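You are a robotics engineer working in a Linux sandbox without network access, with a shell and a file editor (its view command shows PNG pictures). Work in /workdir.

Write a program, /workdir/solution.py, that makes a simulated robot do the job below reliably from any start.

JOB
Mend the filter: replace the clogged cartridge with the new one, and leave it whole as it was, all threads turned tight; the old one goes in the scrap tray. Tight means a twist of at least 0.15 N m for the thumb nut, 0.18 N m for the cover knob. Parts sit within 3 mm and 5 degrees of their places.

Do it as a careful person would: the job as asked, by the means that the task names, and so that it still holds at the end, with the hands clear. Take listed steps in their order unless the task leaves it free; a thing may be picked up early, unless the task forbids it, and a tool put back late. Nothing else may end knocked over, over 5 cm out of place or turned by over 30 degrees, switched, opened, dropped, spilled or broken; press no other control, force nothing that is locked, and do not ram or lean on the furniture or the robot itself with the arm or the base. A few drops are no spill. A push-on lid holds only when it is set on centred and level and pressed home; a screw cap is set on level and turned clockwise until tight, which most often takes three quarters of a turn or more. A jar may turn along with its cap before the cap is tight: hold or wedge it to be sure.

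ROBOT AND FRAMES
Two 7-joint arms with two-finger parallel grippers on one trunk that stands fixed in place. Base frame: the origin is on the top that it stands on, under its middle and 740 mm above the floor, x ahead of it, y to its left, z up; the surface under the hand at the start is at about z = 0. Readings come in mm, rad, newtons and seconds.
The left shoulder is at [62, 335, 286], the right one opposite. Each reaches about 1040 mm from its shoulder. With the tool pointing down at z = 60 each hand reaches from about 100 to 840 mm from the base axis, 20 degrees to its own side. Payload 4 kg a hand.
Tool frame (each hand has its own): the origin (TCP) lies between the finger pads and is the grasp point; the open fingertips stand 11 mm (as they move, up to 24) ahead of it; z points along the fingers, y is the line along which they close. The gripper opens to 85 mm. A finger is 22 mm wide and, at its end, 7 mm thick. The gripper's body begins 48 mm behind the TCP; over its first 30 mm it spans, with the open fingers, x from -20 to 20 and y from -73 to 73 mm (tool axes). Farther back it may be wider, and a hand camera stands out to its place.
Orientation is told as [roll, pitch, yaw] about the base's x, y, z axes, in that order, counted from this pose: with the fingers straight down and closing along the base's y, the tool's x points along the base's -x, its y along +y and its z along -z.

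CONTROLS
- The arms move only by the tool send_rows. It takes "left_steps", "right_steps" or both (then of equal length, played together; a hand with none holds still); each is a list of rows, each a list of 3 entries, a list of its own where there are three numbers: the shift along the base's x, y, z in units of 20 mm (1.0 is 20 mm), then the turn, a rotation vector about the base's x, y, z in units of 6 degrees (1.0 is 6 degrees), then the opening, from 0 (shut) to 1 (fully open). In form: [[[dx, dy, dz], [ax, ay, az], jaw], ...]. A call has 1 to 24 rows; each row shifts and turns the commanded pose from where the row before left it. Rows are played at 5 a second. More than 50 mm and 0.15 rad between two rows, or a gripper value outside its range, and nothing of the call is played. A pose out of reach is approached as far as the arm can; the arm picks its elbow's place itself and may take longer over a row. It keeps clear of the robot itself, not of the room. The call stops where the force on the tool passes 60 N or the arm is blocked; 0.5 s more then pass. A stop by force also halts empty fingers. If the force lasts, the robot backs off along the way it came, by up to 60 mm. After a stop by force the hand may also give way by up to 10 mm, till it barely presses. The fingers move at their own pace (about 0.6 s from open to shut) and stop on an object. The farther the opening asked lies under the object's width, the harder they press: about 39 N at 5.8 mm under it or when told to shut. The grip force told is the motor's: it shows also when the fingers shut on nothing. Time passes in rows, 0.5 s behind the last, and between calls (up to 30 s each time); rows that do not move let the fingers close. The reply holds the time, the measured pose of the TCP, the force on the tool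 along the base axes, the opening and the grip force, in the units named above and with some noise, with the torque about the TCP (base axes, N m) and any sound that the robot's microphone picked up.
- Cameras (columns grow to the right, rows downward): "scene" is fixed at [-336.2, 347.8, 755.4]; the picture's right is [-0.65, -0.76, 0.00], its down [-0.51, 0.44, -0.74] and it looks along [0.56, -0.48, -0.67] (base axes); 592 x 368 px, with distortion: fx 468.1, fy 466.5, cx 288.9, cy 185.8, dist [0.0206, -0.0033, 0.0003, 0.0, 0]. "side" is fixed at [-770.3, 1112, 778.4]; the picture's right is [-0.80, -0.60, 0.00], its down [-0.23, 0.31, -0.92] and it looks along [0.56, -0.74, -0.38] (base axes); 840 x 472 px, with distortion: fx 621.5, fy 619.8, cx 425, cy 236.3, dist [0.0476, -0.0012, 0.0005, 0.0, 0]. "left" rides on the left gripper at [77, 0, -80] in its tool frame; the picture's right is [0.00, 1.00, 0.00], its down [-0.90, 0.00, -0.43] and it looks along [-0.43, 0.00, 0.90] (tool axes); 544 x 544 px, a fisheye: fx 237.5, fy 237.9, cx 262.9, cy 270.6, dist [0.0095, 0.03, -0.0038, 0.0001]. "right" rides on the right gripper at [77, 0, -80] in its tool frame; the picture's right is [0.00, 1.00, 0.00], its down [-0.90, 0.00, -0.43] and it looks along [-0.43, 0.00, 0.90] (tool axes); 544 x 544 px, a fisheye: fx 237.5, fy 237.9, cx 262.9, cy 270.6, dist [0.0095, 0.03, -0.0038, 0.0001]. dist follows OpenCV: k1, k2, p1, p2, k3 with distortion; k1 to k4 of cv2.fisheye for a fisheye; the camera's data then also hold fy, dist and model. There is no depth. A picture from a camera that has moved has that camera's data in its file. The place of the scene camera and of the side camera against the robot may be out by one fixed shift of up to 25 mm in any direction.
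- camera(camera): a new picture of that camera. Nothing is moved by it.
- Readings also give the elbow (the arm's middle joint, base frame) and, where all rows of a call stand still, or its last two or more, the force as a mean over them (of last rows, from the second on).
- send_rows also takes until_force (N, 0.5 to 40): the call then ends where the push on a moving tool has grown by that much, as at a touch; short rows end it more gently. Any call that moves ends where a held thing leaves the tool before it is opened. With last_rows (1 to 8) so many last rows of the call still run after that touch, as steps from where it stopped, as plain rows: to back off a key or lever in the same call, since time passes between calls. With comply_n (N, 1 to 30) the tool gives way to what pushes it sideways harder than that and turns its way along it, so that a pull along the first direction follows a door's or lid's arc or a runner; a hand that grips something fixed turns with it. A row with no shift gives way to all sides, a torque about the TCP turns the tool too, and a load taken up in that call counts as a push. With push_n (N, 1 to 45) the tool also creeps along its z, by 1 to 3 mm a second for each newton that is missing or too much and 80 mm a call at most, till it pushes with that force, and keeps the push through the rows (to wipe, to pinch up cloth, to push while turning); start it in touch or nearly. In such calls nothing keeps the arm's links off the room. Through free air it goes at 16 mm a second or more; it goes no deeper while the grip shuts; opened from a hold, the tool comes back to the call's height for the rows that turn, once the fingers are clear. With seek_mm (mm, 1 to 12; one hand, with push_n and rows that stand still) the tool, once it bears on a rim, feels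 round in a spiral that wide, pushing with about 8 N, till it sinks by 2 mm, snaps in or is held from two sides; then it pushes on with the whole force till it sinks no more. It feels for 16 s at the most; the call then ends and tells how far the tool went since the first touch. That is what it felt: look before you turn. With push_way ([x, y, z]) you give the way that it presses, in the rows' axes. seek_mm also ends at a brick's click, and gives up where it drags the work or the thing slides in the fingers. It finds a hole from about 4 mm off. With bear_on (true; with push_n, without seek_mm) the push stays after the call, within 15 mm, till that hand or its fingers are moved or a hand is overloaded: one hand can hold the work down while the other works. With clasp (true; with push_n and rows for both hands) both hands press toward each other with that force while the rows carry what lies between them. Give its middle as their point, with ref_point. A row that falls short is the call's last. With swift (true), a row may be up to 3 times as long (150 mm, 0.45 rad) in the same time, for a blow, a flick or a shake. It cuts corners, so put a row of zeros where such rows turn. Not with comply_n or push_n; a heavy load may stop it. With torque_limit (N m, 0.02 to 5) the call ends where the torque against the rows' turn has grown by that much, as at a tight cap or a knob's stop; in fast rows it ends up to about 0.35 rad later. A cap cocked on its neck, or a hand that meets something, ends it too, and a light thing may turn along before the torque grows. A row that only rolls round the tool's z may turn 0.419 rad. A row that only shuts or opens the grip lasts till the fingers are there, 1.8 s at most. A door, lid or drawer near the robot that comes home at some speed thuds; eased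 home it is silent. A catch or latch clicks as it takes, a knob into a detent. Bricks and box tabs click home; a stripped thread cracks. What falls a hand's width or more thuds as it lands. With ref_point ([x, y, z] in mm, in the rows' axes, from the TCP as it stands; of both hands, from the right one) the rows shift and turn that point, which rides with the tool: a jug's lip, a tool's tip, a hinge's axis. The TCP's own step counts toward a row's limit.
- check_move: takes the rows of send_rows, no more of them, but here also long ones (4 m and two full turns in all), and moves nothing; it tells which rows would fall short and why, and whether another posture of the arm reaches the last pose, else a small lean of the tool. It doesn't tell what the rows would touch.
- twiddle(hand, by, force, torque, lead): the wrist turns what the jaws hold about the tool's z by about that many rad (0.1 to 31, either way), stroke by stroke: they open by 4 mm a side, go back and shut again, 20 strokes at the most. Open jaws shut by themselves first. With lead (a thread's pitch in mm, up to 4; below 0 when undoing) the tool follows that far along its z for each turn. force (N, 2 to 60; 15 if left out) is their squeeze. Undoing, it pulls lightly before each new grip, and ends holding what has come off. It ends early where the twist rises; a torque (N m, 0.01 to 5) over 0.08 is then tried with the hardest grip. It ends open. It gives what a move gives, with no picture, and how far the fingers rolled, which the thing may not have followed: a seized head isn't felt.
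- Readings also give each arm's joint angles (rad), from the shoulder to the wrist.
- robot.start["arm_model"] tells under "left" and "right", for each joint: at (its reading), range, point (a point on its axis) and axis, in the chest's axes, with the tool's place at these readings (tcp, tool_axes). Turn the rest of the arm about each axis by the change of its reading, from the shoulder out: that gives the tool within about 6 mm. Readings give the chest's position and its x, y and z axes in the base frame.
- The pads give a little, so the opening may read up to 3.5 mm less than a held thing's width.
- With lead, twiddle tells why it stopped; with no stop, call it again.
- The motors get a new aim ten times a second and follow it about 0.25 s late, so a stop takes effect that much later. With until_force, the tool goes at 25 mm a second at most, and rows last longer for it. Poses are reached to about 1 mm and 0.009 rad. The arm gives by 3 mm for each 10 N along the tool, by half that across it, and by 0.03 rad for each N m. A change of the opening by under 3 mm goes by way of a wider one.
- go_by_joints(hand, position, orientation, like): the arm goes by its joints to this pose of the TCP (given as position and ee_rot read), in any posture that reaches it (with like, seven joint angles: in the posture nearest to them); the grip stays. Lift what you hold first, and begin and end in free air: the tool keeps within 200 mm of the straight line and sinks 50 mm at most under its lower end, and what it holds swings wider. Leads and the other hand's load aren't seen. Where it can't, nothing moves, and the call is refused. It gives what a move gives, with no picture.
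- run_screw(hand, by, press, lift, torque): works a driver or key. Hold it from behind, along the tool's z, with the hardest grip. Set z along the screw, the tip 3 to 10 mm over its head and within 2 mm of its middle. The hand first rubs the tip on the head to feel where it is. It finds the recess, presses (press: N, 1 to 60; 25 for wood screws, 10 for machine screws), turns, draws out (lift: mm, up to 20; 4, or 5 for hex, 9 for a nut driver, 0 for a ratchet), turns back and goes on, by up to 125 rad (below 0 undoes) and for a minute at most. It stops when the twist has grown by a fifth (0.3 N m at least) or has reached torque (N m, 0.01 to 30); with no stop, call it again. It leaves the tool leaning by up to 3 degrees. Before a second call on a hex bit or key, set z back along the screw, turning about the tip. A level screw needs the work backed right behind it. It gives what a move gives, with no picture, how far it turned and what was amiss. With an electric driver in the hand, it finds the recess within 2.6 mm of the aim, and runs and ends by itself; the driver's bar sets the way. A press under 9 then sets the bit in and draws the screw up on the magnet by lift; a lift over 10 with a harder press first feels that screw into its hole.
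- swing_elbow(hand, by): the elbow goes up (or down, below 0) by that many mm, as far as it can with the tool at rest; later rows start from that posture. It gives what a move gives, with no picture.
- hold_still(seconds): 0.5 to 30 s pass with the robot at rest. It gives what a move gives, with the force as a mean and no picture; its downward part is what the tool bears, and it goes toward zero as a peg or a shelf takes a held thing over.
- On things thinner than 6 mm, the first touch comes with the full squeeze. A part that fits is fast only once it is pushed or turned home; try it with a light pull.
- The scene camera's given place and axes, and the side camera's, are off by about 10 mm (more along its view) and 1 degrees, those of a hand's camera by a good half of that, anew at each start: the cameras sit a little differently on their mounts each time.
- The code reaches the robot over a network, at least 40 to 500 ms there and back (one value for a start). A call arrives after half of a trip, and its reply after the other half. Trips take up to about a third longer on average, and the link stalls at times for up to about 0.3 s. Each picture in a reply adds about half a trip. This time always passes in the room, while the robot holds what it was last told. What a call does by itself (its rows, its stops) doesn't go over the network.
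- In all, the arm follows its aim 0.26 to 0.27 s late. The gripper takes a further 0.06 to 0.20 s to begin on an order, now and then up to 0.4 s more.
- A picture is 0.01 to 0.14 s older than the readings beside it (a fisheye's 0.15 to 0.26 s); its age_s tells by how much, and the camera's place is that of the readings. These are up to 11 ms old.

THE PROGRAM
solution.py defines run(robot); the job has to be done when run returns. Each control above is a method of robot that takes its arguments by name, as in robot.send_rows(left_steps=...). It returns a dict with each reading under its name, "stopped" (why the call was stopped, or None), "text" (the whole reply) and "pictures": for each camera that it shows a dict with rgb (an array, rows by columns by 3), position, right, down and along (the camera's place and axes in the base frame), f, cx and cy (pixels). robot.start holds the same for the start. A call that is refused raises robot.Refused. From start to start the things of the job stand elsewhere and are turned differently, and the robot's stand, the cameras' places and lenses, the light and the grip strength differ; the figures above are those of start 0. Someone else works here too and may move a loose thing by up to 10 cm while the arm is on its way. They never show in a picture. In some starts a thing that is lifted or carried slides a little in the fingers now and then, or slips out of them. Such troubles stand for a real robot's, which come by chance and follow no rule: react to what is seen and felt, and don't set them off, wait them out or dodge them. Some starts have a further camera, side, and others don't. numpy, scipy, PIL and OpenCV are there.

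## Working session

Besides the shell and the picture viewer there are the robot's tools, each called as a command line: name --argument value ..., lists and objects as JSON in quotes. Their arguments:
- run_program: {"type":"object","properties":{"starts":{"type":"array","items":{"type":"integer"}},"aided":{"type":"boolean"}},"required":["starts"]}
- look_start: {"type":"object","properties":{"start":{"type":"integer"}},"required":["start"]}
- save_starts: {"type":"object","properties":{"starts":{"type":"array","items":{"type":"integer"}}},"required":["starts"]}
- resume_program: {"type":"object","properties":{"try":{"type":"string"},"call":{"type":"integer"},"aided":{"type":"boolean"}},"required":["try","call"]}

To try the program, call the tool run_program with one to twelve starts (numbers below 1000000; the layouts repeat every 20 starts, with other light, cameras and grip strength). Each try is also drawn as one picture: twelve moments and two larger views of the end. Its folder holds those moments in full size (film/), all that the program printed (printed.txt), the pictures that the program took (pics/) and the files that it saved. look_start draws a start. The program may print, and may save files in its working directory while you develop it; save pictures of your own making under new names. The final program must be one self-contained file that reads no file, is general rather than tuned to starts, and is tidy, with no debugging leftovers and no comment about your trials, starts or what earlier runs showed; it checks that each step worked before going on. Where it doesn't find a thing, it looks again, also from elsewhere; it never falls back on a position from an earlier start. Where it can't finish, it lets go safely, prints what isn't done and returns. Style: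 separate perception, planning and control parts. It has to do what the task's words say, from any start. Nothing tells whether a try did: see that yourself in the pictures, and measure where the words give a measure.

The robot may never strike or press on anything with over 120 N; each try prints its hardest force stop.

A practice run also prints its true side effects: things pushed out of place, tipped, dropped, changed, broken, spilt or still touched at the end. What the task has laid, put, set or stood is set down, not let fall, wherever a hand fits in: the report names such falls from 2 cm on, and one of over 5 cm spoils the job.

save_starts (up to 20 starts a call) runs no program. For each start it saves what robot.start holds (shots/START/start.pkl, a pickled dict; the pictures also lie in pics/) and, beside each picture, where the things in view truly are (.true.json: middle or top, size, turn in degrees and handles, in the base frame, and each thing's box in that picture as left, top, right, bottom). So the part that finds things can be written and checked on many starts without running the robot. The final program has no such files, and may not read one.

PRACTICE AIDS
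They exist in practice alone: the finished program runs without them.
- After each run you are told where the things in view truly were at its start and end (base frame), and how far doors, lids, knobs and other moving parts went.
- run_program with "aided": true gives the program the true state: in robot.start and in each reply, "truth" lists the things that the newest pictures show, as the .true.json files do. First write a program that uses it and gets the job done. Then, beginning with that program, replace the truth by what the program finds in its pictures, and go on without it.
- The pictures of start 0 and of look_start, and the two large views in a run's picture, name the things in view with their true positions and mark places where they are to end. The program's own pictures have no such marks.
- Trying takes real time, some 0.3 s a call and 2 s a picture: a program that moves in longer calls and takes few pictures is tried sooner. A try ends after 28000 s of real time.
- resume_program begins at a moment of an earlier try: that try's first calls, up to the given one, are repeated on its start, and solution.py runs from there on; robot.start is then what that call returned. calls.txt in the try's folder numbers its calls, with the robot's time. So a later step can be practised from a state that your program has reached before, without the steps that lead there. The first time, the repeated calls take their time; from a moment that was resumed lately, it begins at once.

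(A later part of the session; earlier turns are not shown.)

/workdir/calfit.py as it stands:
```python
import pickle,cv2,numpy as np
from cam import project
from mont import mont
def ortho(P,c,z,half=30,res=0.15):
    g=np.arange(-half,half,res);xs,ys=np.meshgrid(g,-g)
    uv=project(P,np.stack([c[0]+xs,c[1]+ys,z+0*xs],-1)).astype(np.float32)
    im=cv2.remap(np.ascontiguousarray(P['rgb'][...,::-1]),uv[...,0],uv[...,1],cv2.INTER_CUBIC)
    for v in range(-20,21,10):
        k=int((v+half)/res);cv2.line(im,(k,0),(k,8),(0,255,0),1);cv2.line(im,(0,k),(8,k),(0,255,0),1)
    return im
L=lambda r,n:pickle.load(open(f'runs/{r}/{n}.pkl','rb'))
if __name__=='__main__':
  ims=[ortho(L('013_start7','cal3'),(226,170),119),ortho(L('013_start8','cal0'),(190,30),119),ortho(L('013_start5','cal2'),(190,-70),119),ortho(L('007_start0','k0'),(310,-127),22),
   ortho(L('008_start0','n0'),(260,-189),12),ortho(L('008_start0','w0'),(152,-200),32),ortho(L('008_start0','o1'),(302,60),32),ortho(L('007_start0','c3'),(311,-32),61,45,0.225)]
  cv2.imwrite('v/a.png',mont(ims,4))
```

```bash
cd /workdir && cat src/b_perception.py
```

```text
# ======================================================================================================
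# Perception
# ======================================================================================================

CELL = 4.0
GRID = np.stack(np.meshgrid(np.arange(-160, 800, CELL), np.arange(-760, 760, CELL), indexing='ij'), -1)


def ramp(value, low, high):
    return np.clip((value - low) / (high - low), 0, 1)


def ring_mean(image, inner, outer):
    """The mean of a map on GRID over a ring round each cell."""
    reach = int(outer / CELL)
    distance = np.hypot(*np.mgrid[-reach:reach + 1, -reach:reach + 1]) * CELL
    kernel = ((distance >= inner) & (distance <= outer)).astype(np.float32)
    return cv2.filter2D(image.astype(np.float32), -1, kernel / kernel.sum())


def distance_to(mask):
    return ndimage.distance_transform_edt(~mask) * CELL


def cells_of(xy):
    index = np.rint((np.asarray(xy)[..., :2] - GRID[0, 0]) / CELL).astype(int)
    return np.clip(index[..., 0], 0, GRID.shape[0] - 1), np.clip(index[..., 1], 0, GRID.shape[1] - 1)


def project(picture, mount, points):
    """Pixels of points in a fisheye picture; mount is the camera's error, a shift and a turn."""
    axes = np.array([picture['right'], picture['down'], picture['along']], float)
    local = (points - np.asarray(picture['position'], float)) @ axes.T - mount[:3]
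    x, y, z = np.moveaxis(local @ Rotation.from_rotvec(mount[3:]).as_matrix(), -1, 0)
    off_axis = np.maximum(np.hypot(x, y), 1e-9)
    angle = np.minimum(np.arctan2(off_axis, z), 1.8)
    scale = angle * np.polyval([*picture['dist'][3::-1], 1], angle ** 2) / off_axis
    return np.stack([picture['cx'] + picture['f'] * x * scale, picture['cy'] + picture['fy'] * y * scale], -1)


class Lens:
    """A hand camera's seat on its mount, found from sightings of things that stood still."""

    def __init__(self):
        self.mount = np.zeros(6)
        self.calibrated = False

    def calibrate(self, pictures, points):
        """Takes where one point seemed to be in each picture, and returns where it is."""
        pixels = [project(picture, self.mount, point) for picture, point in zip(pictures, points)]
        spread = np.array([4, 4, 6, 0.01, 0.01, 0.01])

        def misfit(x):
            point = at_height(x[6:], points[0][2])
            errors = [project(picture, x[:6], point) - pixel for picture, pixel in zip(pictures, pixels)]
            return np.concatenate([np.ravel(errors) / 0.25, x[:6] / spread])

        best = least_squares(misfit, np.r_[self.mount, points[-1][:2]], loss='soft_l1', f_scale=2,
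                             x_scale=np.r_[spread, 4, 4])
        self.mount = best.x[:6]
        return best.x[6:]


def slopes(image, blur):
    smooth = cv2.GaussianBlur(image.astype(np.float32), (0, 0), blur)
    return [cv2.Sobel(smooth, cv2.CV_32F, *order) / 8 for order in ((1, 0), (0, 1))]


def spread_out(image, mask):
    """A smooth image that follows the given one where the mask is set."""
    small = cv2.resize(np.dstack([image * mask[..., None], mask]).astype(np.float32), (68, 68),
                       interpolation=cv2.INTER_AREA)
    small = cv2.GaussianBlur(small, (0, 0), 4) + 0.02 * cv2.GaussianBlur(small, (0, 0), 20)
    return cv2.resize(small[..., :-1] / (small[..., -1:] + 1e-9), mask.shape[::-1])


class View:
    """A hand camera's picture. Its tone is log lightness, redness and yellowness, told against the bench's."""

    def __init__(self, picture, lens, bench_points):
        self.picture, self.lens = picture, lens
        self.position = np.asarray(picture['position'], float)
        log = np.log(cv2.GaussianBlur(np.asarray(picture['rgb'], np.float32), (0, 0), 0.6) + 8)
        tone = np.dstack([log.mean(2), log[..., 0] - log[..., 1], log[..., 1] - log[..., 2]])
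        blobs = ndimage.label(tone[..., 0] < 3.6)[0]
        blind = np.isin(blobs, np.r_[blobs[0], blobs[-1]]) & (blobs > 0)
        self.open = ~ndimage.binary_dilation(blind, iterations=4)
        tone -= self._usual_tone(tone, bench_points)
        bench = self._bench_region(tone)
        local = spread_out(tone, bench)
        self.tone = tone - spread_out(tone, bench & ((tone - local)[..., 1:].sum(2) > -0.04))
        light, red, yellow = np.moveaxis(self.tone, -1, 0)
        warm = cv2.GaussianBlur(red + yellow, (0, 0), 0.8)
        like_bench = (warm > -0.08) & (np.maximum(red, yellow) < 0.15) & (red > -0.1) & (light > -1.2)
        self.colours = {
            'plain': like_bench,
            'bench': like_bench & ndimage.binary_dilation(bench, iterations=12),
            'red': ramp(red, 0.2, 0.4) * ramp(red - yellow, 0.1, 0.3),
            'yellow': ramp(yellow, 0.2, 0.4) * ramp(yellow - red, 0.1, 0.3),
            'brown': ramp(warm, 0.2, 0.4) * (1 - ramp(red - yellow, 0.25, 0.45)) * ramp(red, 0.03, 0.1),
            'white': ramp(-warm, 0.04, 0.12) * ramp(light, -0.3, 0.1),
            'clear': ramp(-warm, 0.02, 0.08) * ramp(light, -0.9, -0.5),
            'steel': ramp(-warm, 0.07, 0.15) * (1 - ramp(light, 0.0, 0.3)),
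        }

    def _usual_tone(self, tone, bench_points):
        points = at_height(bench_points, 0)
        samples = self.sample(tone, points)[self.sample(self.open, points) > 0.9]
        if len(samples) < 50:
            samples = tone[self.open][::20]
        middle = np.median(samples, 0)
        for width in (0.15, 0.1, 0.06):
            alike = np.abs(samples - middle)[:, 1:].sum(1) < width
            middle = np.median(samples[alike], 0) if alike.any() else middle
        return middle

    def _bench_region(self, tone):
        """The edgeless patches that have the usual colour in good part; sheen pales the rest of them."""
        steep = np.linalg.norm(np.dstack(slopes(tone * [1, 2, 2], 1.2)), axis=2)
        usual = self.open & (np.abs(tone[..., 1:]).sum(2) < 0.07) & (tone[..., 0] > -1.2)
        limit = max(0.04, 2.8 * np.median(steep[usual])) if usual.any() else 0.04
        blobs = ndimage.label(ndimage.binary_erosion(self.open & (steep < limit), iterations=2))[0]
        area, votes = np.bincount(blobs.ravel()), np.bincount(blobs.ravel(), usual.ravel())
        return ((votes > 100) & (votes > 0.2 * area))[blobs] & (blobs > 0)

    def pixels(self, points):
        return project(self.picture, self.lens.mount, points)

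    def sample(self, image, points):
        pixels = self.pixels(points).astype(np.float32)
        flat = pixels.reshape(-1, 2)
        rows = np.resize(flat, (-(-len(flat) // 1024), 1024, 2))
        values = cv2.remap(image.astype(np.float32), rows, None, cv2.INTER_LINEAR)
        return values.reshape(-1, *image.shape[2:])[:len(flat)].reshape(pixels.shape[:-1] + image.shape[2:])

    def plan(self, colour, z):
        """A colour's map on GRID, as if all that is seen lay at height z."""
        return self.sample(self.colours[colour] * self.open, at_height(GRID, z))

    def sees(self, z):
        return self.sample(self.open, at_height(GRID, z))


def filter_score(view):
    """How much each cell looks like a red knob over a steel block on the open bench."""
    red = view.plan('red', KNOB.seat + KNOB.height)
    knob = ring_mean(red, 6, 13) * (1 - ring_mean(red, 26, 34)) ** 2
    block = ramp(ring_mean(view.plan('steel', 20), 25, 50), 0, 0.4)
    return knob * block * ramp(ring_mean(view.plan('plain', 0), 80, 110), 0.25, 0.75)


def part_score(view, part):
    """How much each cell looks like the part standing on the bench."""
    top = view.plan(part.colour, part.height)
    score = ring_mean(top, part.bore + 1, part.radius - 2)
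    score *= ramp(ring_mean(view.plan('plain', part.height / 2), part.radius + 8, part.radius + 24), 0.3, 0.9)
    if part.colour == 'white':
        light = view.sample(view.tone[..., 0], at_height(GRID, part.height))
        face = ring_mean(light, part.bore + 1, part.radius - 2)
        score *= 0.3 + 0.7 * ramp(face - ring_mean(light, 0, 4), 0, 0.25)
    return score


def likely_places(views, score, z, count=3):
    """The best cells by a score, over all views that see them: a list of (score, place)."""
    total, weight = 0, 0.3
    for view in views:
        closeness = view.sees(z) / (1 + (apart(GRID, view.position) / 450) ** 4)
        total = total + closeness * ndimage.uniform_filter(ndimage.maximum_filter(score(view), 5), 3)
        weight = weight + closeness
    total = total / weight
    places = []
    for _ in range(count):
        best = np.unravel_index(np.argmax(total), total.shape)
        places.append((float(total[best]), GRID[best]))
        total = np.where(apart(GRID, GRID[best]) < 50, 0, total)
    return places


class Tray(NamedTuple):
    centre: np.ndarray
    heading: float

    def depth(self, xy):
        """How far points lie inside the tray's outline."""
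        local = (xy - self.centre) @ np.array([unit(self.heading), unit(self.heading + np.pi / 2)]).T
        return (TRAY_SIZE / 2 - np.abs(local)).min(-1)


def find_tray(views):
    """The red patch that is most like the tray in size, or None."""
    best, least = None, 45.0
    for view in views:
        rim, foot = (ndimage.binary_fill_holes(ndimage.binary_closing(view.plan('red', z) > 0.5, iterations=2))
                     for z in (TRAY_HEIGHT, 8))
        blobs, count = ndimage.label(ndimage.binary_opening(rim & foot, iterations=3))
        for blob in range(1, count + 1):
            points = GRID[blobs == blob].astype(np.float32)
            centre, size, degrees = cv2.minAreaRect(points)
            heading = np.radians(degrees) + (np.pi / 2 if size[1] > size[0] else 0)
            area = len(points) * CELL ** 2
            misfit = (np.abs(np.sort(size)[::-1] + CELL - TRAY_SIZE).sum() + 40 * abs(1 - area / TRAY_SIZE.prod())
                      + apart(centre, view.position) / 40)
            if misfit < least:
                best, least = Tray(np.array(centre), heading), misfit
    return best


class Fix(NamedTuple):
    """Where a part was seen, which way a lobe of it points, and how well the picture bore that out."""
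    place: np.ndarray
    phase: float
    edges: float
    colour: float

    @property
    def sure(self):
        return self.edges > 0.45 and self.colour > 0.5


def outline(part, toward, phase):
    """Points on the edges of a standing part that show from one side, their normals and their ring's number."""
    angles = np.linspace(0, 2 * np.pi, 48, endpoint=False)
    wave = 1.3 if part.lobes else 0.0
    radius = part.radius + wave * np.cos(part.lobes * (angles - phase))
    lean = np.arctan(wave * part.lobes * np.sin(part.lobes * (angles - phase)) / radius)
    rings = [(radius[:, None] * unit(angles), part.height, angles + lean)]
    if part.colour == 'clear':
        near = toward + np.linspace(-1.3, 1.3, 24)
        rings.append((part.radius * unit(near), 0, near))
    else:
        rings.append((part.bore * unit(angles[::2]), part.height, angles[::2]))
    return (np.concatenate([at_height(xy, z) for xy, z, _ in rings]),
            at_height(unit(np.concatenate([facing for *_, facing in rings])), 0),
            np.repeat([0, 1], [len(facing) for *_, facing in rings]))


class EdgeFit:
    """Lays the outline of a part that stands with its foot at a given height on the edges in a view."""

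    def __init__(self, view, part, foot):
        self.view, self.part, self.foot = view, part, foot
        if part.colour == 'red':
            image, blur, self.faint = view.picture['rgb'] @ np.array([[1], [-1], [0]]) / 100, 0.8, 0.05
        elif part.colour == 'clear':
            image, blur, self.faint = view.tone * [0.35, 2.5, 2.5], 1.2, 0.025
        else:
            image, blur, self.faint = view.tone, 0.6, 0.06
        self.slopes = np.dstack(slopes(image, blur))

    def outline(self, place, phase):
        return outline(self.part, np.arctan2(*(self.view.position[:2] - place)[::-1]), phase)

    def steps(self, place, phase, shifts):
        """The strength of the edge at each outline point, for each of the shifts of the points."""
        points, normals, _ = self.outline(place, phase)
        points = points + at_height(place, self.foot)
        tangent = self.view.pixels(points + np.cross([0, 0, 0.5], normals)) - self.view.pixels(points)
        tangent /= np.linalg.norm(tangent, axis=-1, keepdims=True)
        along_u, along_v = np.split(self.view.sample(self.slopes, points + shifts), 2, axis=-1)
        return np.linalg.norm(along_u * tangent[:, 1:] - along_v * tangent[:, :1], axis=-1)

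    def match(self, place, phase, shifts):
        steps = self.steps(place, phase, at_height(shifts, 0)[:, None])
        return (steps / (steps + self.faint)).mean(1)

    def search(self, guess, reach):
        steps = np.arange(-reach, reach + 0.5)
        shifts = np.stack(np.meshgrid(steps, steps), -1).reshape(-1, 2)
        phases = np.radians(np.arange(0, 60, 7.5)) if self.part.lobes else [0.0]
        scores = np.array([self.match(guess, phase, shifts) for phase in phases])
        which, where = np.unravel_index(np.argmax(scores), scores.shape)
        return guess + shifts[where], phases[which]

    def refine(self, place, phase):
        """Least squares on the nearest edge across each outline point; each ring's size is left free."""
        across = np.linspace(-2.4, 2.4, 25)
        for _ in range(4):
            points, normals, ring = self.outline(place, phase)
            steps = self.steps(place, phase, across[:, None, None] * normals)
            peak = np.maximum(steps - 0.7 * steps.max(0), 0)
            offset = across @ peak / (peak.sum(0) + 1e-9)
            weight = steps.max(0) / (steps.max(0) + 2 * self.faint) * (np.abs(offset) < 2)
            weight *= np.where(ring == 0, 0.03, 1) if self.part.lobes else 1
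            turn = points[:, 0] * normals[:, 1] - points[:, 1] * normals[:, 0]
            model = np.c_[normals[:, :2], turn / 10, ring == 0, ring == 1]
            if self.part.colour == 'clear':
                model[:, 3] += model[:, 4]
                model[:, 4] = 0
            change = np.zeros(5)
            for tolerance in (2.0, 0.8, 0.5, 0.4):
                trust = weight / (1 + ((offset - model @ change) / tolerance) ** 2)
                change = np.linalg.solve(model.T * trust @ model + 0.005 * np.eye(5), model.T * trust @ offset)
            place, phase = place + change[:2], phase + change[2] / 10
        return place, phase


def fit_part(view, part, guess, foot, reach=10):
    """Where a standing part is, within reach of the guess."""
    fit = EdgeFit(view, part, foot)
    place, phase = fit.refine(*fit.search(np.array(guess[:2], float), reach))
    face = place + (part.radius + part.bore) / 2 * unit(np.linspace(0, 2 * np.pi, 24))
    colour = view.sample(view.colours[part.colour], at_height(face, foot + part.height)).mean()
    return Fix(place, phase, float(fit.match(place, phase, np.zeros((1, 2)))[0]), float(colour))
```

```bash
cd /workdir && cat src/c_planning.py && cat src/d_control.py
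```

```text
# ======================================================================================================
# Planning
# ======================================================================================================
# A pose is [x, y, z, heading, tilt]. The heading is the way from the fingers to the hand's camera. The
# arm is most at ease when that is its bearing, the way from its own foot to the hand; the twist is the
# difference. A tilt below 0 points the fingers away from the camera's side.

FINGERTIP = 24.0
TOWER = KNOB.seat + KNOB.height + 4
POST = np.zeros(2)


def pose_at(place, z, heading, tilt=0.0):
    return np.array([place[0], place[1], z, heading, tilt], float)


def axes_of(pose):
    return Rotation.from_euler('ZXY', [pose[3], np.pi, pose[4]])


def raised(pose, by):
    return pose + [0, 0, by, 0, 0]


def at_least(pose, z):
    return raised(pose, max(0.0, z - pose[2]))


def backed_off(pose, by):
    return pose - np.r_[axes_of(pose).apply([0, 0, by]), 0, 0]


def bearing(base, place):
    return np.arctan2(place[1] - base[1], place[0] - base[0])


def grip_offset(part, tilt):
    """From the middle of a standing part's foot to the TCP: along the heading, and up."""
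    lowest = FINGERTIP * np.cos(tilt) + 11 * abs(np.sin(tilt))
    return -10 * np.sin(tilt), max(part.grip, lowest + 1.5)


def grip_pose(part, place, foot, heading, tilt=0.0):
    ahead, up = grip_offset(part, tilt)
    return pose_at(place + ahead * unit(heading), foot + up, heading, tilt)


def opening_for(part):
    return min(85.0, part.width + 24)


def on_flats(heading, part, phase):
    """The nearest heading at which the jaws meet two flats of a lobed part."""
    return heading + wrapped(phase - heading, 2 * np.pi / part.lobes) if part.lobes else heading


def sweep(start, goal, base, step, turn):
    """Poses from start to goal, on a spiral about the arm's foot."""
    angles, radii = (np.array([measure(base, start), measure(base, goal)]) for measure in (bearing, apart))
    length = np.linalg.norm([radii.max() * np.ptp(angles), np.ptp(radii), goal[2] - start[2]])
    count = int(np.ceil(max(length / step, np.linalg.norm((goal - start)[3:]) / turn, 1e-6)))
    share = np.arange(1, count + 1) / count
    poses = start + share[:, None] * (goal - start)
    poses[:, :2] = base + np.interp(share, [0, 1], radii)[:, None] * unit(np.interp(share, [0, 1], angles))
    return poses


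def routes(start, goal, base):
    """Ways from start to goal, each a list of corners, the lowest first."""
    floor = min(start[2], goal[2])
    for level in [floor] + [z for z in (120, 165, 210, 260, 320) if z > floor + 10]:
        yield [at_least(start, level), at_least(goal, level), goal]
    drawn_in = [pose_at(base + np.clip(apart(base, end), 260, 380) * unit(bearing(base, end)), max(end[2], 380),
                        bearing(base, end), end[4]) for end in (start, goal)]
    yield [at_least(start, 230), *drawn_in, at_least(goal, 230), goal]


def hand_points(pose, opening, carried):
    """Points on the hand, and on the foot of what it carries."""
    half = opening / 2
    boxes = [((-11, 11), (half, half + 8), (FINGERTIP, 0)), ((-12, 12), (half + 20,), (-10,)),
             ((-20, 20), (0, half, half + 30), (-35,)), ((70, 86, 102), (0, 18), (-75, -115)),
             ((-60, -40), (0, 25), (-75, -120)), ((50, 85), (0, 22, 45), (-135, -170))]
    points = [(x, side * y, z) for xs, ys, zs in boxes for x in xs for y in ys for z in zs for side in (-1, 1)]
    round_it = unit(np.arange(12) * np.pi / 6)
    points = np.concatenate([points, *(at_height(46 * round_it, z) for z in (-85, -170, -250, -330))])
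    points = pose[:3] + axes_of(pose).apply(points)
    if carried:
        ahead, up = grip_offset(carried, pose[4])
        foot = pose[:2] - ahead * unit(pose[3]) + np.r_[carried.radius * round_it, np.zeros((1, 2))]
        points = np.concatenate([points, at_height(foot, pose[2] - up)])
    return points


class Bench:
    """What is known to stand on the bench, and where it was seen to be bare."""

    def __init__(self, bases):
        self.bases = bases
        self.bare = np.zeros(GRID.shape[:2], bool)
        self.stud = None
        self.tray = None
        self.standing = {}

    def add(self, view):
        self.bare |= (view.plan('bench', 0) > 0.9) & (apart(GRID, view.position) < 1.8 * view.position[2] + 100)

    def sample_points(self):
        """Points that mostly lie on bare bench."""
        ahead = (GRID[..., 0] > 60) & (GRID[..., 0] < 400) & (np.abs(GRID[..., 1]) < 350)
        return GRID[self.bare | ahead][::7]

    def known_heights(self, without=None):
        discs = [(POST, 55, 160)] + [(base, 46, 330) for base in self.bases]
        discs += [(place, part.radius + 2, part.height) for part, place in self.standing.items() if part != without]
        if self.stud is not None:
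            discs += [(self.stud, BLOCK_RADIUS, BLOCK_HEIGHT), (self.stud, COVER.radius, TOWER)]
        heights = np.max([np.where(apart(GRID, place) <= radius, z, 0) for place, radius, z in discs], 0)
        if self.tray:
            heights = np.maximum(heights, np.where(np.abs(self.tray.depth(GRID) - 2) <= 3, TRAY_HEIGHT, 0))
        return heights.astype(np.float32)

    def strange(self):
        """The cells ahead of the robot that hold something unknown, such as the leaflet or the wall."""
        known = self.known_heights() > 0
        if self.tray:
            known |= self.tray.depth(GRID) > -6
        unknown = ~self.bare & (distance_to(known) > 6) & (GRID[..., 0] > 110)
        return distance_to(distance_to(~unknown) > 18) <= 20

    def heights(self, margin, wary, without=None):
        """A height map. Unknown things are taken as tall right from their edge, or else as sloping up."""
        strange = self.strange()
        unknown = np.where(strange, 275 if wary else np.minimum(275, 70 + 2.2 * distance_to(~strange)), 0)
        size = 2 * int(round(margin / CELL)) + 1
        return cv2.dilate(np.maximum(self.known_heights(without), unknown).astype(np.float32),
                          cv2.getStructuringElement(cv2.MORPH_ELLIPSE, (size, size)))

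    def free_spots(self, part, reach):
        """Bare spots for a part, the best first; reach is a list of (arm's foot, least and most distance)."""
        room = distance_to(~self.bare | (self.known_heights(part) > 0))
        cost = apart(GRID, self.stud) - 2.5 * np.minimum(room, 75)
        cost += 2 * np.maximum(0, 200 - apart(GRID, POST)) + 2 * np.maximum(0, 110 - distance_to(self.strange()))
        for other, place in self.standing.items():
            if other != part:
                cost += 2 * np.maximum(0, (140 if other == NEW else 100) - apart(GRID, place))
        for base, near, far in reach:
            radius = apart(GRID, base)
            cost += 8 * (np.maximum(0, near - radius) + np.maximum(0, radius - far))
        cost[room < part.radius + 22] = np.inf
        for _ in range(8):
            best = np.unravel_index(np.argmin(cost), cost.shape)
            if np.isfinite(cost[best]):
                yield GRID[best]
                cost[apart(GRID, GRID[best]) < 40] = np.inf


def is_clear(heights, poses, opening, carried=None, gap=3.0):
    points = np.concatenate([hand_points(pose, opening, carried) for pose in poses])
    below = heights[cells_of(points)]
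    return bool(np.all((points[:, 2] > below + gap) | ((below == 0) & (points[:, 2] > -1))))


def in_reach(base, pose):
    """A first sieve: the wrist must lie neither too near the shoulder nor too far from it."""
    return 250 < np.linalg.norm(backed_off(pose, 310)[:3] - np.r_[base, 286]) < 730


def grip_options(bench, base, part, place, foot, tilts, phase=0.0, lift=70):
    """Pairs of poses (over it, at it) to take or leave a part at a place, the roomiest first."""
    offered = set()
    ladder = [bench.heights(margin, wary, part) for margin, wary in ((20, True), (12, False), (4, False))]
    for tilt in tilts:
        for heights in ladder:
            for twist in (0, 0.5, -0.5, 1.0, -1.0, 1.55, -1.55, 2.1, -2.1):
                heading = on_flats(bearing(base, place) + twist, part, phase)
                pose = grip_pose(part, place, foot, heading, tilt)
                over, key = backed_off(pose, lift), (tilt, round(heading, 2))
                if key in offered or not (in_reach(base, pose) and in_reach(base, over)):
                    continue
                if is_clear(heights, np.linspace(over, pose, 4), opening_for(part)):
                    offered.add(key)
                    yield over, pose


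def vantages(base, place, z, twists=(0, 0.8, -0.8)):
    """Poses at about height z from which the hand's camera sees a place well."""
    way, distance = bearing(base, place), apart(base, place)
    for radius in dict.fromkeys([np.clip(distance, 270, 660), np.clip(distance, 320, 560)]):
        for twist in twists:
            yield pose_at(base + radius * unit(way), z, way + twist)
    yield pose_at(base + np.clip(distance, 260, 480) * unit(way), max(z, 240), way + twists[0])


def stroke_options(base, stud, part, phase):
    """Pairs of headings (low, high) to turn a part between, a whole number of flats apart."""
    for span in (4 * np.pi / 3, np.pi, 2 * np.pi / 3):
        for shift in (0, 0.5, -0.5, 1.0, -1.0):
            low = bearing(base, stud) + shift - span / 2
            low = low if phase is None else on_flats(low, part, phase)
            yield low, low + span


# ======================================================================================================
# Control
# ======================================================================================================

FULL_OPENING = 85.0
POSE_ZERO = Rotation.from_euler('y', np.pi)


class Slipped(Failure):
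    """The part that a hand held has left it."""

    def __init__(self, hand, part):
        super().__init__(f'the {part.name} slipped out of the fingers')
        self.hand, self.part = hand, part


class Hand:
    """One arm. It keeps track of the pose that it was last sent to, since rows count from there."""

    def __init__(self, robot, side):
        self.robot, self.side, self.reply = robot, side, robot.start
        self.outward = 1 if side == 'left' else -1
        self.base = (np.array(robot.start['chest position']) + robot.start['arm_model'][side]['point'][0])[:2]
        self.lens = Lens()
        self.opening = min(FULL_OPENING, self.read('width'))
        self.held = None
        self.pose = pose_at(self.base, 0, bearing(self.base, self.read('position')))
        self.take_measured()

    def read(self, name):
        return np.array(self.reply[f'{self.side}_{name}'], float)

    def measured(self):
        axes = Rotation.from_euler('xyz', self.read('ee_rot')) * POSE_ZERO
        across, along = axes.apply([[0, 1, 0], [0, 0, 1]])
        heading = self.pose[3] + wrapped(np.arctan2(across[0], -across[1]) - self.pose[3])
        return np.r_[self.read('position'), heading, np.arctan2(along[:2] @ unit(heading), -along[2])], axes

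    def take_measured(self):
        self.pose, self.axes = self.measured()

    def rows_through(self, poses):
        rows, position, axes = [], self.pose[:3], self.axes
        for pose in poses:
            turn = (axes_of(pose) * axes.inv()).as_rotvec()
            rows.append([((pose[:3] - position) / 20).tolist(), (turn / np.radians(6)).tolist(),
                         float(self.opening / FULL_OPENING)])
            position, axes = pose[:3], axes_of(pose)
        return rows

    def can_pass(self, corners):
        """Whether the arm can follow these corners without meeting a joint's end or the robot itself."""
        for coarseness in (1, 1.5, 2.5, 4):
            poses = np.concatenate([sweep(a, b, self.base, 90 * coarseness, 0.55 * coarseness)
                                    for a, b in zip([self.pose, *corners], corners)])
            if len(poses) <= 24:
                break
        try:
            reply = self.robot.check_move(**{f'{self.side}_steps': self.rows_through(poses)})
        except self.robot.Refused:
            return False
        return 'fall short' not in reply['text']

    def play(self, poses, **options):
        """Sends the arm through the poses, a row each. Returns why it stopped early, or None."""
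        for first in range(0, len(poses), 24):
            batch = poses[first:first + 24]
            self.reply = self.robot.send_rows(**{f'{self.side}_steps': self.rows_through(batch)}, **options)
            self.pose, self.axes = np.array(batch[-1]), axes_of(batch[-1])
            stopped = self.reply['stopped']
            if not stopped and 'out of reach' in self.reply['text']:
                stopped = 'out of reach'
            if stopped or 'push_n' in options:
                self.take_measured()
            if self.held and self.read('width') < self.held.width - 6:
                part, self.held = self.held, None
                raise Slipped(self, part)
            if stopped:
                return stopped
        return None

    def move(self, goal, pause=0):
        """A move through free air, which has to arrive."""
        poses = sweep(self.pose, goal, self.base, 30 if self.held else 45, 0.14)
        stopped = self.play([*poses, *[goal] * pause])
        if stopped or np.linalg.norm(self.read('position') - goal[:3]) > 8:
            self.take_measured()
            raise Failure(f'the {self.side} hand did not get where it was sent ({stopped})')

    def true_up(self):
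        """Takes out what the measured pose is off from the wanted one."""
        wanted = self.pose
        error = self.measured()[0] - wanted
        if np.linalg.norm(error[:3]) > 0.8 or np.linalg.norm(error[3:]) > 0.012:
            self.take_measured()
            self.play([wanted] * 2)

    def feel(self, goal, force=4.0):
        """Moves slowly in a line until something is touched. Returns whether it was."""
        count = int(np.ceil(np.linalg.norm((goal - self.pose)[:3]) / 4 + np.linalg.norm((goal - self.pose)[3:]) / 0.1))
        return bool(self.play(np.linspace(self.pose, goal, count + 2)[1:], until_force=force))

    def seek(self):
        """Feels round for the hole while the held part bears on the stud."""
        self.play([self.pose] * 3, push_n=8, seek_mm=4)

    def roll(self, heading, pace=0.39, rise=0.0, **options):
        """Turns about the upright tool's axis. Returns why it stopped early, or None."""
        goal = pose_at(self.pose, self.pose[2] + rise, heading, self.pose[4])
        count = int(np.ceil(abs(heading - self.pose[3]) / pace))
        return self.play([self.pose, *np.linspace(self.pose, goal, count + 1)[1:]], **options)

    def set_jaws(self, opening):
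        self.opening = float(np.clip(opening, 0, FULL_OPENING))
        row = [[0, 0, 0], [0, 0, 0], self.opening / FULL_OPENING]
        self.reply = self.robot.send_rows(**{f'{self.side}_steps': [row]})

    def grip(self, part):
        """Shuts the jaws on a part. Returns whether something of its width is between them."""
        self.set_jaws(part.width - part.squeeze)
        self.held = part if -4 < self.read('width') - part.width < 6 else None
        return self.held is not None

    def release(self, opening):
        self.held = None
        self.set_jaws(opening)

    def pull(self, by):
        """Draws upward by a little and returns the force with which the hand is held back."""
        self.play([raised(self.pose, by)] * 4)
        return -self.read('mean force')[2]

    def twisting(self, readings):
        """The mean clockwise torque that the hand puts on what it holds."""
        torques = [self.read('torque')[2]]
        for _ in range(readings - 1):
            self.reply = self.robot.hold_still(seconds=0.5)
            torques.append(self.read('torque')[2])
        return float(np.mean(torques))

    def reposture(self, goal):
        """Goes by the joints to an untwisted pose, with the elbow straight over the line to the foot."""
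        spin = self.robot.start['arm_model'][self.side]['axis'][0][2]
        like = [spin * bearing(self.base, goal), -0.15, 0.0, 1.7, 0.0, 1.6, 0.0]
        self.reply = self.robot.go_by_joints(
            hand=self.side, position=goal[:3].tolist(), like=[float(angle) for angle in like],
            orientation=(axes_of(goal) * POSE_ZERO.inv()).as_euler('xyz').tolist())
        self.pose = goal
        self.take_measured()
        if np.linalg.norm(self.pose[:3] - goal[:3]) > 10:
            raise Failure(f'the {self.side} arm did not get into its working posture')

    def picture(self):
        return self.robot.camera(camera=self.side)['pictures'][self.side]
```

```bash
cd /workdir && cat solution.py | head -150; cat data.py; cat t2.py; cat t5.py
```

```text
import numpy as np, cv2, pickle, time
from scipy.spatial.transform import Rotation as Rot
R0=np.diag([-1.,1.,-1.])
def rot_of(rpy): return Rot.from_euler('xyz',rpy).as_matrix()@R0
def rpy_of(R): return Rot.from_matrix(R@R0.T).as_euler('xyz')
def down(yaw): return rot_of([0,0,yaw])
class Arm:
    def __init__(s,robot,side):
        s.robot=robot;s.side=side;s.r=robot.start;s.jaw=min(1,robot.start[side+'_width']/85)
    @property
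    def p(s): return np.array(s.r[s.side+'_position'],float)
    @property
    def R(s): return rot_of(s.r[s.side+'_ee_rot'])
    @property
    def q(s): return np.array(s.r[s.side+'_joint angles'])
    def show(s,tag='',q=False):
        r=s.r;d=s.side
        f=lambda v:' '.join('%g'%x for x in v)
        print(tag,'t=%.0f'%r['clock'],f(r[d+'_position']),'|',f(r[d+'_ee_rot']),'F',f(r.get(d+'_mean force',r[d+'_wrist_force'])),'Tz',r[d+'_torque'][2],'w',r[d+'_width'],r[d+'_finger_force'],('q '+f(np.round(s.q,2))) if q else '',r['stopped'] or '')
        if 'out of reach' in r['text']: extra(r);raise Exception('reach')
    def rows(s,rows,**k):
        s.r=s.robot.send_rows(**{s.side+'_steps':rows},**k);return s.r
    def move(s,p=None,R=None,jaw=None,step=40,astep=0.14,**k):
        p=s.p if p is None else np.array(p,float);R=s.R if R is None else R
        if jaw is not None:s.jaw=jaw
        d=p-s.p;a=Rot.from_matrix(R@s.R.T).as_rotvec()
        n=int(max(1,np.ceil(np.linalg.norm(d)/step),np.ceil(np.linalg.norm(a)/astep)))
        row=[list(map(float,d/n/20)),list(map(float,a/n/np.radians(6))),float(s.jaw)]
        while n>0:
            m=min(n,24);n-=m
            s.rows([row]*m,**k)
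            if s.r['stopped']:break
        return s.r
    def pic(s,name=None,cam=None):
        cam=cam or s.side
        r=s.robot.camera(camera=cam)
        P=dict(r['pictures'][cam])
        if s.side+'_position' in r: s.r=r
        P['tcp']=s.p;P['R']=s.R;P['truth']=r.get('truth')
        if name: pickle.dump(P,open(name+'.pkl','wb'))
        return P
def axrot(a,t):
    K=np.array([[0,-a[2],a[1]],[a[2],0,-a[0]],[-a[1],a[0],0]])
    return np.eye(3)+np.sin(t)*K+(1-np.cos(t))*K@K
class Kin:
    def __init__(s,start,side):
        m=start['arm_model'][side];c=np.array(start['chest position'])
        s.at=np.array(m['at']);s.rng=np.array(m['range']);s.pt=np.array(m['point'])+c
        s.ax=np.array(m['axis']);s.ax/=np.linalg.norm(s.ax,axis=1)[:,None]
        s.tcp=np.array(m['tcp'])+c;s.R=np.array(m['tool_axes']).T
    def fk(s,q):
        R=np.eye(3);t=np.zeros(3);P=[];A=[]
        for i in range(7):
            P.append(R@s.pt[i]+t);A.append(R@s.ax[i])
            r=axrot(s.ax[i],q[i]-s.at[i]);t=t+R@(s.pt[i]-r@s.pt[i]);R=R@r
        return R@s.tcp+t,R@s.R,np.array(P),np.array(A)
    def ik(s,p,R,q,n=60):
        q=np.array(q,float)
        for _ in range(n):
            t,r,P,A=s.fk(q)
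            e=np.r_[(p-t)/300,Rot.from_matrix(R@r.T).as_rotvec()]
            if np.abs(e).max()<1e-4:break
            J=np.r_[np.cross(A,t-P).T/300,A.T]
            d=J.T@np.linalg.solve(J@J.T+1e-3*np.eye(6),e)
            q=np.clip(q+d*min(1,0.5/np.abs(d).max()),s.rng[:,0],s.rng[:,1])
        return q,np.abs(e).max()
def natural(K,p,R):
    sg=K.ax[0][2]
    d=p[:2]-K.pt[0][:2]
    q=np.array([sg*np.arctan2(d[1],d[0]),0.3,0,2.0,0,0.9,0])
    best=None
    for q7 in (0,2,-2):
        q[6]=q7;r,e=K.ik(p,R,q)
        if e<1e-3 and (best is None or np.abs(r[[2,4]]).sum()<np.abs(best[[2,4]]).sum()):best=r
    return best
def goj(A,p,R):
    K=Kin(A.robot.start,A.side);p=np.array(p,float)
    q=natural(K,p,R);pass
    A.r=A.robot.go_by_joints(hand=A.side,position=list(map(float,p)),orientation=list(map(float,rpy_of(R))),like=list(map(float,q)))
def truth(r,*names):
    for t in r.get('truth') or []:
        if t['name'] in names: print('   TRUE',t['name'],t.get('centre'),t['yaw'],t.get('tilt'),t.get('foot_top_z'))
def extra(r):
    print('   TXT',[l for l in r['text'].split('\n') if not l.startswith(('left_','right_','chest','clock'))])
def roll(A,ang,dz=0,rate=0.41,**k):
    n=int(np.ceil(abs(ang)/rate));z=A.R[:,2]
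    A.rows([[[0,0,dz/n/20],list(map(float,z*ang/n/np.radians(6))),A.jaw]]*n,**k)
def grip(A,j):
    A.jaw=j;A.rows([[[0,0,0],[0,0,0],j]])
def fine(A,p,R,n=2):
    for i in range(n):A.move(p,R)

def still(A,n=3):
    A.rows([[[0,0,0],[0,0,0],A.jaw]]*n)
def nudge(A,d,n=2):
    A.rows([[[x/20 for x in d],[0,0,0],A.jaw]]+[[[0,0,0],[0,0,0],A.jaw]]*n)
Z3=[0,0,0]
def yaw_of(A): return rpy_of(A.R)[2]
def go(A,p,yaw,jaw=None,step=40,settle=1,**k):
    p=np.array(p,float)
    if jaw is not None:A.jaw=jaw
    d=p-A.p;a=Rot.from_matrix(down(yaw)@A.R.T).as_rotvec()
    n=int(max(1,np.ceil(np.linalg.norm(d)/step),np.ceil(np.linalg.norm(a)/0.14)))
    rows=[[list(map(float,d/n/20)),list(map(float,a/n/np.radians(6))),float(A.jaw)]]*n+[[Z3,Z3,A.jaw]]*settle
    while rows:
        A.rows(rows[:24],**k);rows=rows[24:]
        if A.r['stopped']:A.show('stopped');return
    if np.linalg.norm(A.p-p)>5:A.show('short',1);extra(A.r);raise Exception('short')
def rollrows(ang,d,jaw):
    n=int(np.ceil(abs(ang)/0.415))
    return [[[float(x)/n/20 for x in d],[0,0,float(-ang/n/np.radians(6))],jaw]]*n
def level(A,p,jaw):
    a=Rot.from_matrix(down(yaw_of(A))@A.R.T).as_rotvec()
    return [[list(map(float,(np.array(p)-A.p)/20)),list(map(float,a/np.radians(6))),jaw]]
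def tr(A,*n): 
    truth(A.robot.camera(camera=A.side),*n)
def nat(A,p):
    b=A.K.pt[0];return np.arctan2(p[1]-b[1],p[0]-b[0])+np.pi
def run(robot):
    H={}
    for side,sg in(('left',1),('right',-1)):
        A=H[side]=Arm(robot,side);A.K=Kin(robot.start,side);A.sg=sg
    pickle.dump(dict(robot.start),open('start.pkl','wb'))
    rows={A.side+'_steps':[[[0,0,float(max(0,400-A.p[2])/20/4)],Z3,1]]*4 for A in H.values()}
    r=robot.send_rows(**rows)
    for A in H.values():A.r=r
    for A in sorted(H.values(),key=lambda A:A.sg*A.p[1]):
        p=np.array([250,170*A.sg,400.]);goj(A,p,down(nat(A,p)))
    for A in H.values():A.pic('sv_'+A.side)
import pickle,glob,numpy as np,cv2
def sv(s):
    d=glob.glob(f'runs/01[45]_start{s}')[0]
    V={k:pickle.load(open(f'{d}/sv_{k}.pkl','rb')) for k in('left','right')}
    st=pickle.load(open(f'{d}/start.pkl','rb'))
    T={}
    for t in st['truth']+V['left']['truth']+V['right']['truth']: T[t['name']]=t
    return V,T,st
from data import *
from lib import *
import time
FRONT=GRID[(GRID[...,0]>60)&(GRID[...,0]<400)&(abs(GRID[...,1])<350)][::7]
for s in range(20,40):
    V,T,_=sv(s);t=time.time()
    views=[View(P,Lens(),FRONT) for P in V.values()]
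    F=likely_places(views,filter_score,119);C=likely_places(views,lambda v:part_score(v,NEW),32);tr=find_tray(views)
    f=lambda L,n:' '.join('%.2f(%3.0f)'%(a,apart(p,T[n]['centre'])) for a,p in L)
    print(s,f(F,'cover knob'),'|',f(C,'new cartridge'),'|',tr and (np.round(tr.centre-T['vac scrap']['top'][:2]),round(float(np.degrees(wrapped(tr.heading-np.radians(T['vac scrap']['yaw']),np.pi))))),'%.1fs'%(time.time()-t))
from lib import *
from calfit import L
import time
np.set_printoptions(precision=2,suppress=True)
FRONT=GRID[(GRID[...,0]>60)&(GRID[...,0]<400)&(abs(GRID[...,1])<350)][::7]
for s,c in ((5,(190,-70)),(7,(226,170)),(8,(190,30))):
    lens=Lens();Ps=[L(f'013_start{s}',f'cal{i}') for i in range(6)];vs=[View(P,lens,FRONT) for P in Ps]
    t=time.time();fx=[fit_part(v,KNOB,np.array(c,float),97,14) for v in vs];print(time.time()-t)
    for f in fx:print(f.place-c,'%.1f %.2f %.2f'%(np.degrees(wrapped(f.phase,np.pi/3)),f.edges,f.colour))
    p=lens.calibrate(Ps,[at_height(f.place,119) for f in fx]);print('cal',p-c,lens.mount*[1,1,1,57,57,57])
    print(np.array([fit_part(v,KNOB,p,97,3).place-p for v in vs]).T)
lens=Lens()
for r,n,part,c,foot in (('007_start0','k0',KNOB,(310,-127),0),('008_start0','n0',NUT,(260,-189),0),('008_start0','w0',NEW,(152,-200),0),('008_start0','o1',OLD,(302,60),0),('007_start0','c3',COVER,(311,-32),0),('007_start0','c4',COVER,(311,-32),0),('007_start0','c0',COVER,(190,-70),36),('007_start0','n0',NUT,(190,-70),74),
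  ('007_start0','k_hand',KNOB,0,0),('008_start0','n_hand',NUT,0,0),('008_start0','w_hand',NEW,0,0),('008_start0','o_hand',OLD,0,0),('007_start0','c2',COVER,0,0)):
    P=L(r,n);v=View(P,lens,FRONT)
    if c==0:c=P['tcp'][:2];foot=P['tcp'][2]-part.grip
    f=fit_part(v,part,np.array(c,float),foot);print(n,part.name,f.place-c,'%.1f %.2f %.2f'%(np.degrees(wrapped(f.phase,np.pi/3)),f.edges,f.colour),end=' ')
    if foot==0:print([('%.2f'%a,int(apart(p,c))) for a,p in likely_places([v],lambda v:part_score(v,part),part.height)],end='')
    print()
```

```bash
cd /workdir && cat base.py; cat t3.py; cat t6.py; cat mont.py; cat summ.py; ls runs
```

```text
import numpy as np, cv2, pickle, time
from scipy.spatial.transform import Rotation as Rot
R0=np.diag([-1.,1.,-1.])
def rot_of(rpy): return Rot.from_euler('xyz',rpy).as_matrix()@R0
def rpy_of(R): return Rot.from_matrix(R@R0.T).as_euler('xyz')
def down(yaw): return rot_of([0,0,yaw])
class Arm:
    def __init__(s,robot,side):
        s.robot=robot;s.side=side;s.r=robot.start;s.jaw=min(1,robot.start[side+'_width']/85)
    @property
    def p(s): return np.array(s.r[s.side+'_position'],float)
    @property
    def R(s): return rot_of(s.r[s.side+'_ee_rot'])
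    @property
    def q(s): return np.array(s.r[s.side+'_joint angles'])
    def show(s,tag='',q=False):
        r=s.r;d=s.side
        f=lambda v:' '.join('%g'%x for x in v)
        print(tag,'t=%.0f'%r['clock'],f(r[d+'_position']),'|',f(r[d+'_ee_rot']),'F',f(r.get(d+'_mean force',r[d+'_wrist_force'])),'Tz',r[d+'_torque'][2],'w',r[d+'_width'],r[d+'_finger_force'],('q '+f(np.round(s.q,2))) if q else '',r['stopped'] or '')
        if 'out of reach' in r['text']: extra(r);raise Exception('reach')
    def rows(s,rows,**k):
        s.r=s.robot.send_rows(**{s.side+'_steps':rows},**k);return s.r
    def move(s,p=None,R=None,jaw=None,step=40,astep=0.14,**k):
        p=s.p if p is None else np.array(p,float);R=s.R if R is None else R
        if jaw is not None:s.jaw=jaw
        d=p-s.p;a=Rot.from_matrix(R@s.R.T).as_rotvec()
        n=int(max(1,np.ceil(np.linalg.norm(d)/step),np.ceil(np.linalg.norm(a)/astep)))
        row=[list(map(float,d/n/20)),list(map(float,a/n/np.radians(6))),float(s.jaw)]
        while n>0:
            m=min(n,24);n-=m
            s.rows([row]*m,**k)
            if s.r['stopped']:break
        return s.r
    def pic(s,name=None,cam=None):
        cam=cam or s.side
        r=s.robot.camera(camera=cam)
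        P=dict(r['pictures'][cam])
        if s.side+'_position' in r: s.r=r
        P['tcp']=s.p;P['R']=s.R;P['truth']=r.get('truth')
        if name: pickle.dump(P,open(name+'.pkl','wb'))
        return P
def axrot(a,t):
    K=np.array([[0,-a[2],a[1]],[a[2],0,-a[0]],[-a[1],a[0],0]])
    return np.eye(3)+np.sin(t)*K+(1-np.cos(t))*K@K
class Kin:
    def __init__(s,start,side):
        m=start['arm_model'][side];c=np.array(start['chest position'])
        s.at=np.array(m['at']);s.rng=np.array(m['range']);s.pt=np.array(m['point'])+c
        s.ax=np.array(m['axis']);s.ax/=np.linalg.norm(s.ax,axis=1)[:,None]
        s.tcp=np.array(m['tcp'])+c;s.R=np.array(m['tool_axes']).T
    def fk(s,q):
        R=np.eye(3);t=np.zeros(3);P=[];A=[]
        for i in range(7):
            P.append(R@s.pt[i]+t);A.append(R@s.ax[i])
            r=axrot(s.ax[i],q[i]-s.at[i]);t=t+R@(s.pt[i]-r@s.pt[i]);R=R@r
        return R@s.tcp+t,R@s.R,np.array(P),np.array(A)
    def ik(s,p,R,q,n=60):
        q=np.array(q,float)
        for _ in range(n):
            t,r,P,A=s.fk(q)
            e=np.r_[(p-t)/300,Rot.from_matrix(R@r.T).as_rotvec()]
            if np.abs(e).max()<1e-4:break
            J=np.r_[np.cross(A,t-P).T/300,A.T]
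            d=J.T@np.linalg.solve(J@J.T+1e-3*np.eye(6),e)
            q=np.clip(q+d*min(1,0.5/np.abs(d).max()),s.rng[:,0],s.rng[:,1])
        return q,np.abs(e).max()
def natural(K,p,R):
    sg=K.ax[0][2]
    d=p[:2]-K.pt[0][:2]
    q=np.array([sg*np.arctan2(d[1],d[0]),0.3,0,2.0,0,0.9,0])
    best=None
    for q7 in (0,2,-2):
        q[6]=q7;r,e=K.ik(p,R,q)
        if e<1e-3 and (best is None or np.abs(r[[2,4]]).sum()<np.abs(best[[2,4]]).sum()):best=r
    return best
def goj(A,p,R):
    K=Kin(A.robot.start,A.side);p=np.array(p,float)
    q=natural(K,p,R);pass
    A.r=A.robot.go_by_joints(hand=A.side,position=list(map(float,p)),orientation=list(map(float,rpy_of(R))),like=list(map(float,q)));A.show('goj',1)
def truth(r,*names):
    for t in r.get('truth') or []:
        if t['name'] in names: print('   TRUE',t['name'],t.get('centre'),t['yaw'],t.get('tilt'),t.get('foot_top_z'))
def extra(r):
    print('   TXT',[l for l in r['text'].split('\n') if not l.startswith(('left_','right_','chest','clock'))])
def roll(A,ang,dz=0,rate=0.41,**k):
    n=int(np.ceil(abs(ang)/rate));z=A.R[:,2]
    A.rows([[[0,0,dz/n/20],list(map(float,z*ang/n/np.radians(6))),A.jaw]]*n,**k)
def grip(A,j):
    A.jaw=j;A.rows([[[0,0,0],[0,0,0],j]])
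def fine(A,p,R,n=2):
    for i in range(n):A.move(p,R)

def still(A,n=3):
    A.rows([[[0,0,0],[0,0,0],A.jaw]]*n)
def nudge(A,d,n=2):
    A.rows([[[x/20 for x in d],[0,0,0],A.jaw]]+[[[0,0,0],[0,0,0],A.jaw]]*n)
Z3=[0,0,0]
def yaw_of(A): return rpy_of(A.R)[2]
def go(A,p,yaw,jaw=None,step=40,settle=1,**k):
    p=np.array(p,float)
    if jaw is not None:A.jaw=jaw
    d=p-A.p;a=Rot.from_matrix(down(yaw)@A.R.T).as_rotvec()
    n=int(max(1,np.ceil(np.linalg.norm(d)/step),np.ceil(np.linalg.norm(a)/0.14)))
    rows=[[list(map(float,d/n/20)),list(map(float,a/n/np.radians(6))),float(A.jaw)]]*n+[[Z3,Z3,A.jaw]]*settle
    while rows:
        A.rows(rows[:24],**k);rows=rows[24:]
        if A.r['stopped']:A.show('stopped');return
    if np.linalg.norm(A.p-p)>5:A.show('short',1);extra(A.r);raise Exception('short')
def rollrows(ang,d,jaw):
    n=int(np.ceil(abs(ang)/0.415))
    return [[[float(x)/n/20 for x in d],[0,0,float(-ang/n/np.radians(6))],jaw]]*n
def level(A,p,jaw):
    a=Rot.from_matrix(down(yaw_of(A))@A.R.T).as_rotvec()
    return [[list(map(float,(np.array(p)-A.p)/20)),list(map(float,a/np.radians(6))),jaw]]
def tr(A,*n): 
    truth(A.robot.camera(camera=A.side),*n)
from data import *
from lib import *
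from mont import mont
FRONT=GRID[(GRID[...,0]>60)&(GRID[...,0]<400)&(abs(GRID[...,1])<350)][::7]
ims=[]
for s in range(20,40):
    V,T,_=sv(s)
    views=[View(P,Lens(),FRONT) for P in V.values()]
    a,b=[v.plan('bench',0) for v in views]
    r=np.maximum(*[v.plan('red',35) for v in views])
    im=(np.dstack([a,b,np.maximum(r,np.minimum(a,b))])*255).astype(np.uint8)[::-1,::-1].copy()
    cv2.putText(im,str(s),(4,16),0,0.55,(0,255,255),1);ims.append(im)
cv2.imwrite('v/a.png',mont(ims,5))
from lib import *
from calfit import L
from mont import mont
FRONT=GRID[(GRID[...,0]>60)&(GRID[...,0]<400)&(abs(GRID[...,1])<350)][::7]
def show(v,part,f,foot,half=24,res=0.12):
    g=np.arange(-half,half,res);xs,ys=np.meshgrid(g,-g)
    im=v.sample(v.picture['rgb'][...,::-1],at_height(np.dstack([xs,ys])+f.place,foot+part.height)).astype(np.uint8).copy()
    for p in outline(part,0,f.phase)[0]:
        if p[2]>0: cv2.circle(im,(int((p[0]+half)/res),int((half-p[1])/res)),1,(255,255,0),-1)
    return im
if __name__=='__main__':
  ims=[]
  for s,c in ((5,(190,-70)),(7,(226,170))):
    for i in (0,2,3,4):
        v=View(L(f'013_start{s}',f'cal{i}'),Lens(),FRONT);f=fit_part(v,KNOB,np.array(c,float),97);ims.append(show(v,KNOB,f,97))
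  for r,n,part,c,foot in (('008_start0','n0',NUT,(260,-189),0),('008_start0','w0',NEW,(152,-200),0),('008_start0','o1',OLD,(302,60),0),('007_start0','c3',COVER,(311,-32),0)):
    v=View(L(r,n),Lens(),FRONT);f=fit_part(v,part,np.array(c,float),foot);ims.append(show(v,part,f,foot,*((36,0.18) if part is COVER else ())))
  cv2.imwrite('v/a.png',mont(ims,4))
import cv2,numpy as np,sys
def mont(ims,cols,scale=1.0):
    ims=[cv2.resize(i,None,fx=scale,fy=scale,interpolation=cv2.INTER_CUBIC if scale>1 else cv2.INTER_AREA) if scale!=1 else i for i in ims]
    h=max(i.shape[0] for i in ims);w=max(i.shape[1] for i in ims)
    rows=(len(ims)+cols-1)//cols
    M=np.zeros((rows*h,cols*w,3),np.uint8)
    for k,i in enumerate(ims):
        M[(k//cols)*h:(k//cols)*h+i.shape[0],(k%cols)*w:(k%cols)*w+i.shape[1]]=i
    return M
if __name__=='__main__':
    out,cols,scale=sys.argv[1],int(sys.argv[2]),float(sys.argv[3])
    cv2.imwrite(out,mont([cv2.imread(f) for f in sys.argv[4:]],cols,scale))
import json,glob,pickle,numpy as np
for s in range(20):
    T={}
    for f in glob.glob(f'shots/{s}/pics/*.true.json'):
        for t in json.load(open(f))['things']: T[t['name']]=t
    d=pickle.load(open(f'shots/{s}/start.pkl','rb'))
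    print('==',s,list(d['pictures']),'L',d['left_position'],d['left_ee_rot'],'R',d['right_position'],d['right_ee_rot'],d['chest position'], 'scene',d['pictures']['scene']['position'])
    for n,t in sorted(T.items()):
        print('   ',n,t.get('centre',t.get('top')),t['size'],t['yaw'],t.get('foot_top_z'))
002_start0
003_start0
004_start0
005_start0
006_start0
007_start0
008_start0
009_start0
010_start0
011_start0
012_start0
013_start5
013_start6
013_start7
013_start8
014_start20
014_start21
014_start22
014_start23
014_start24
014_start25
014_start26
014_start27
014_start28
014_start29
015_start30
015_start31
015_start32
015_start33
015_start34
015_start35
015_start36
015_start37
015_start38
015_start39
```

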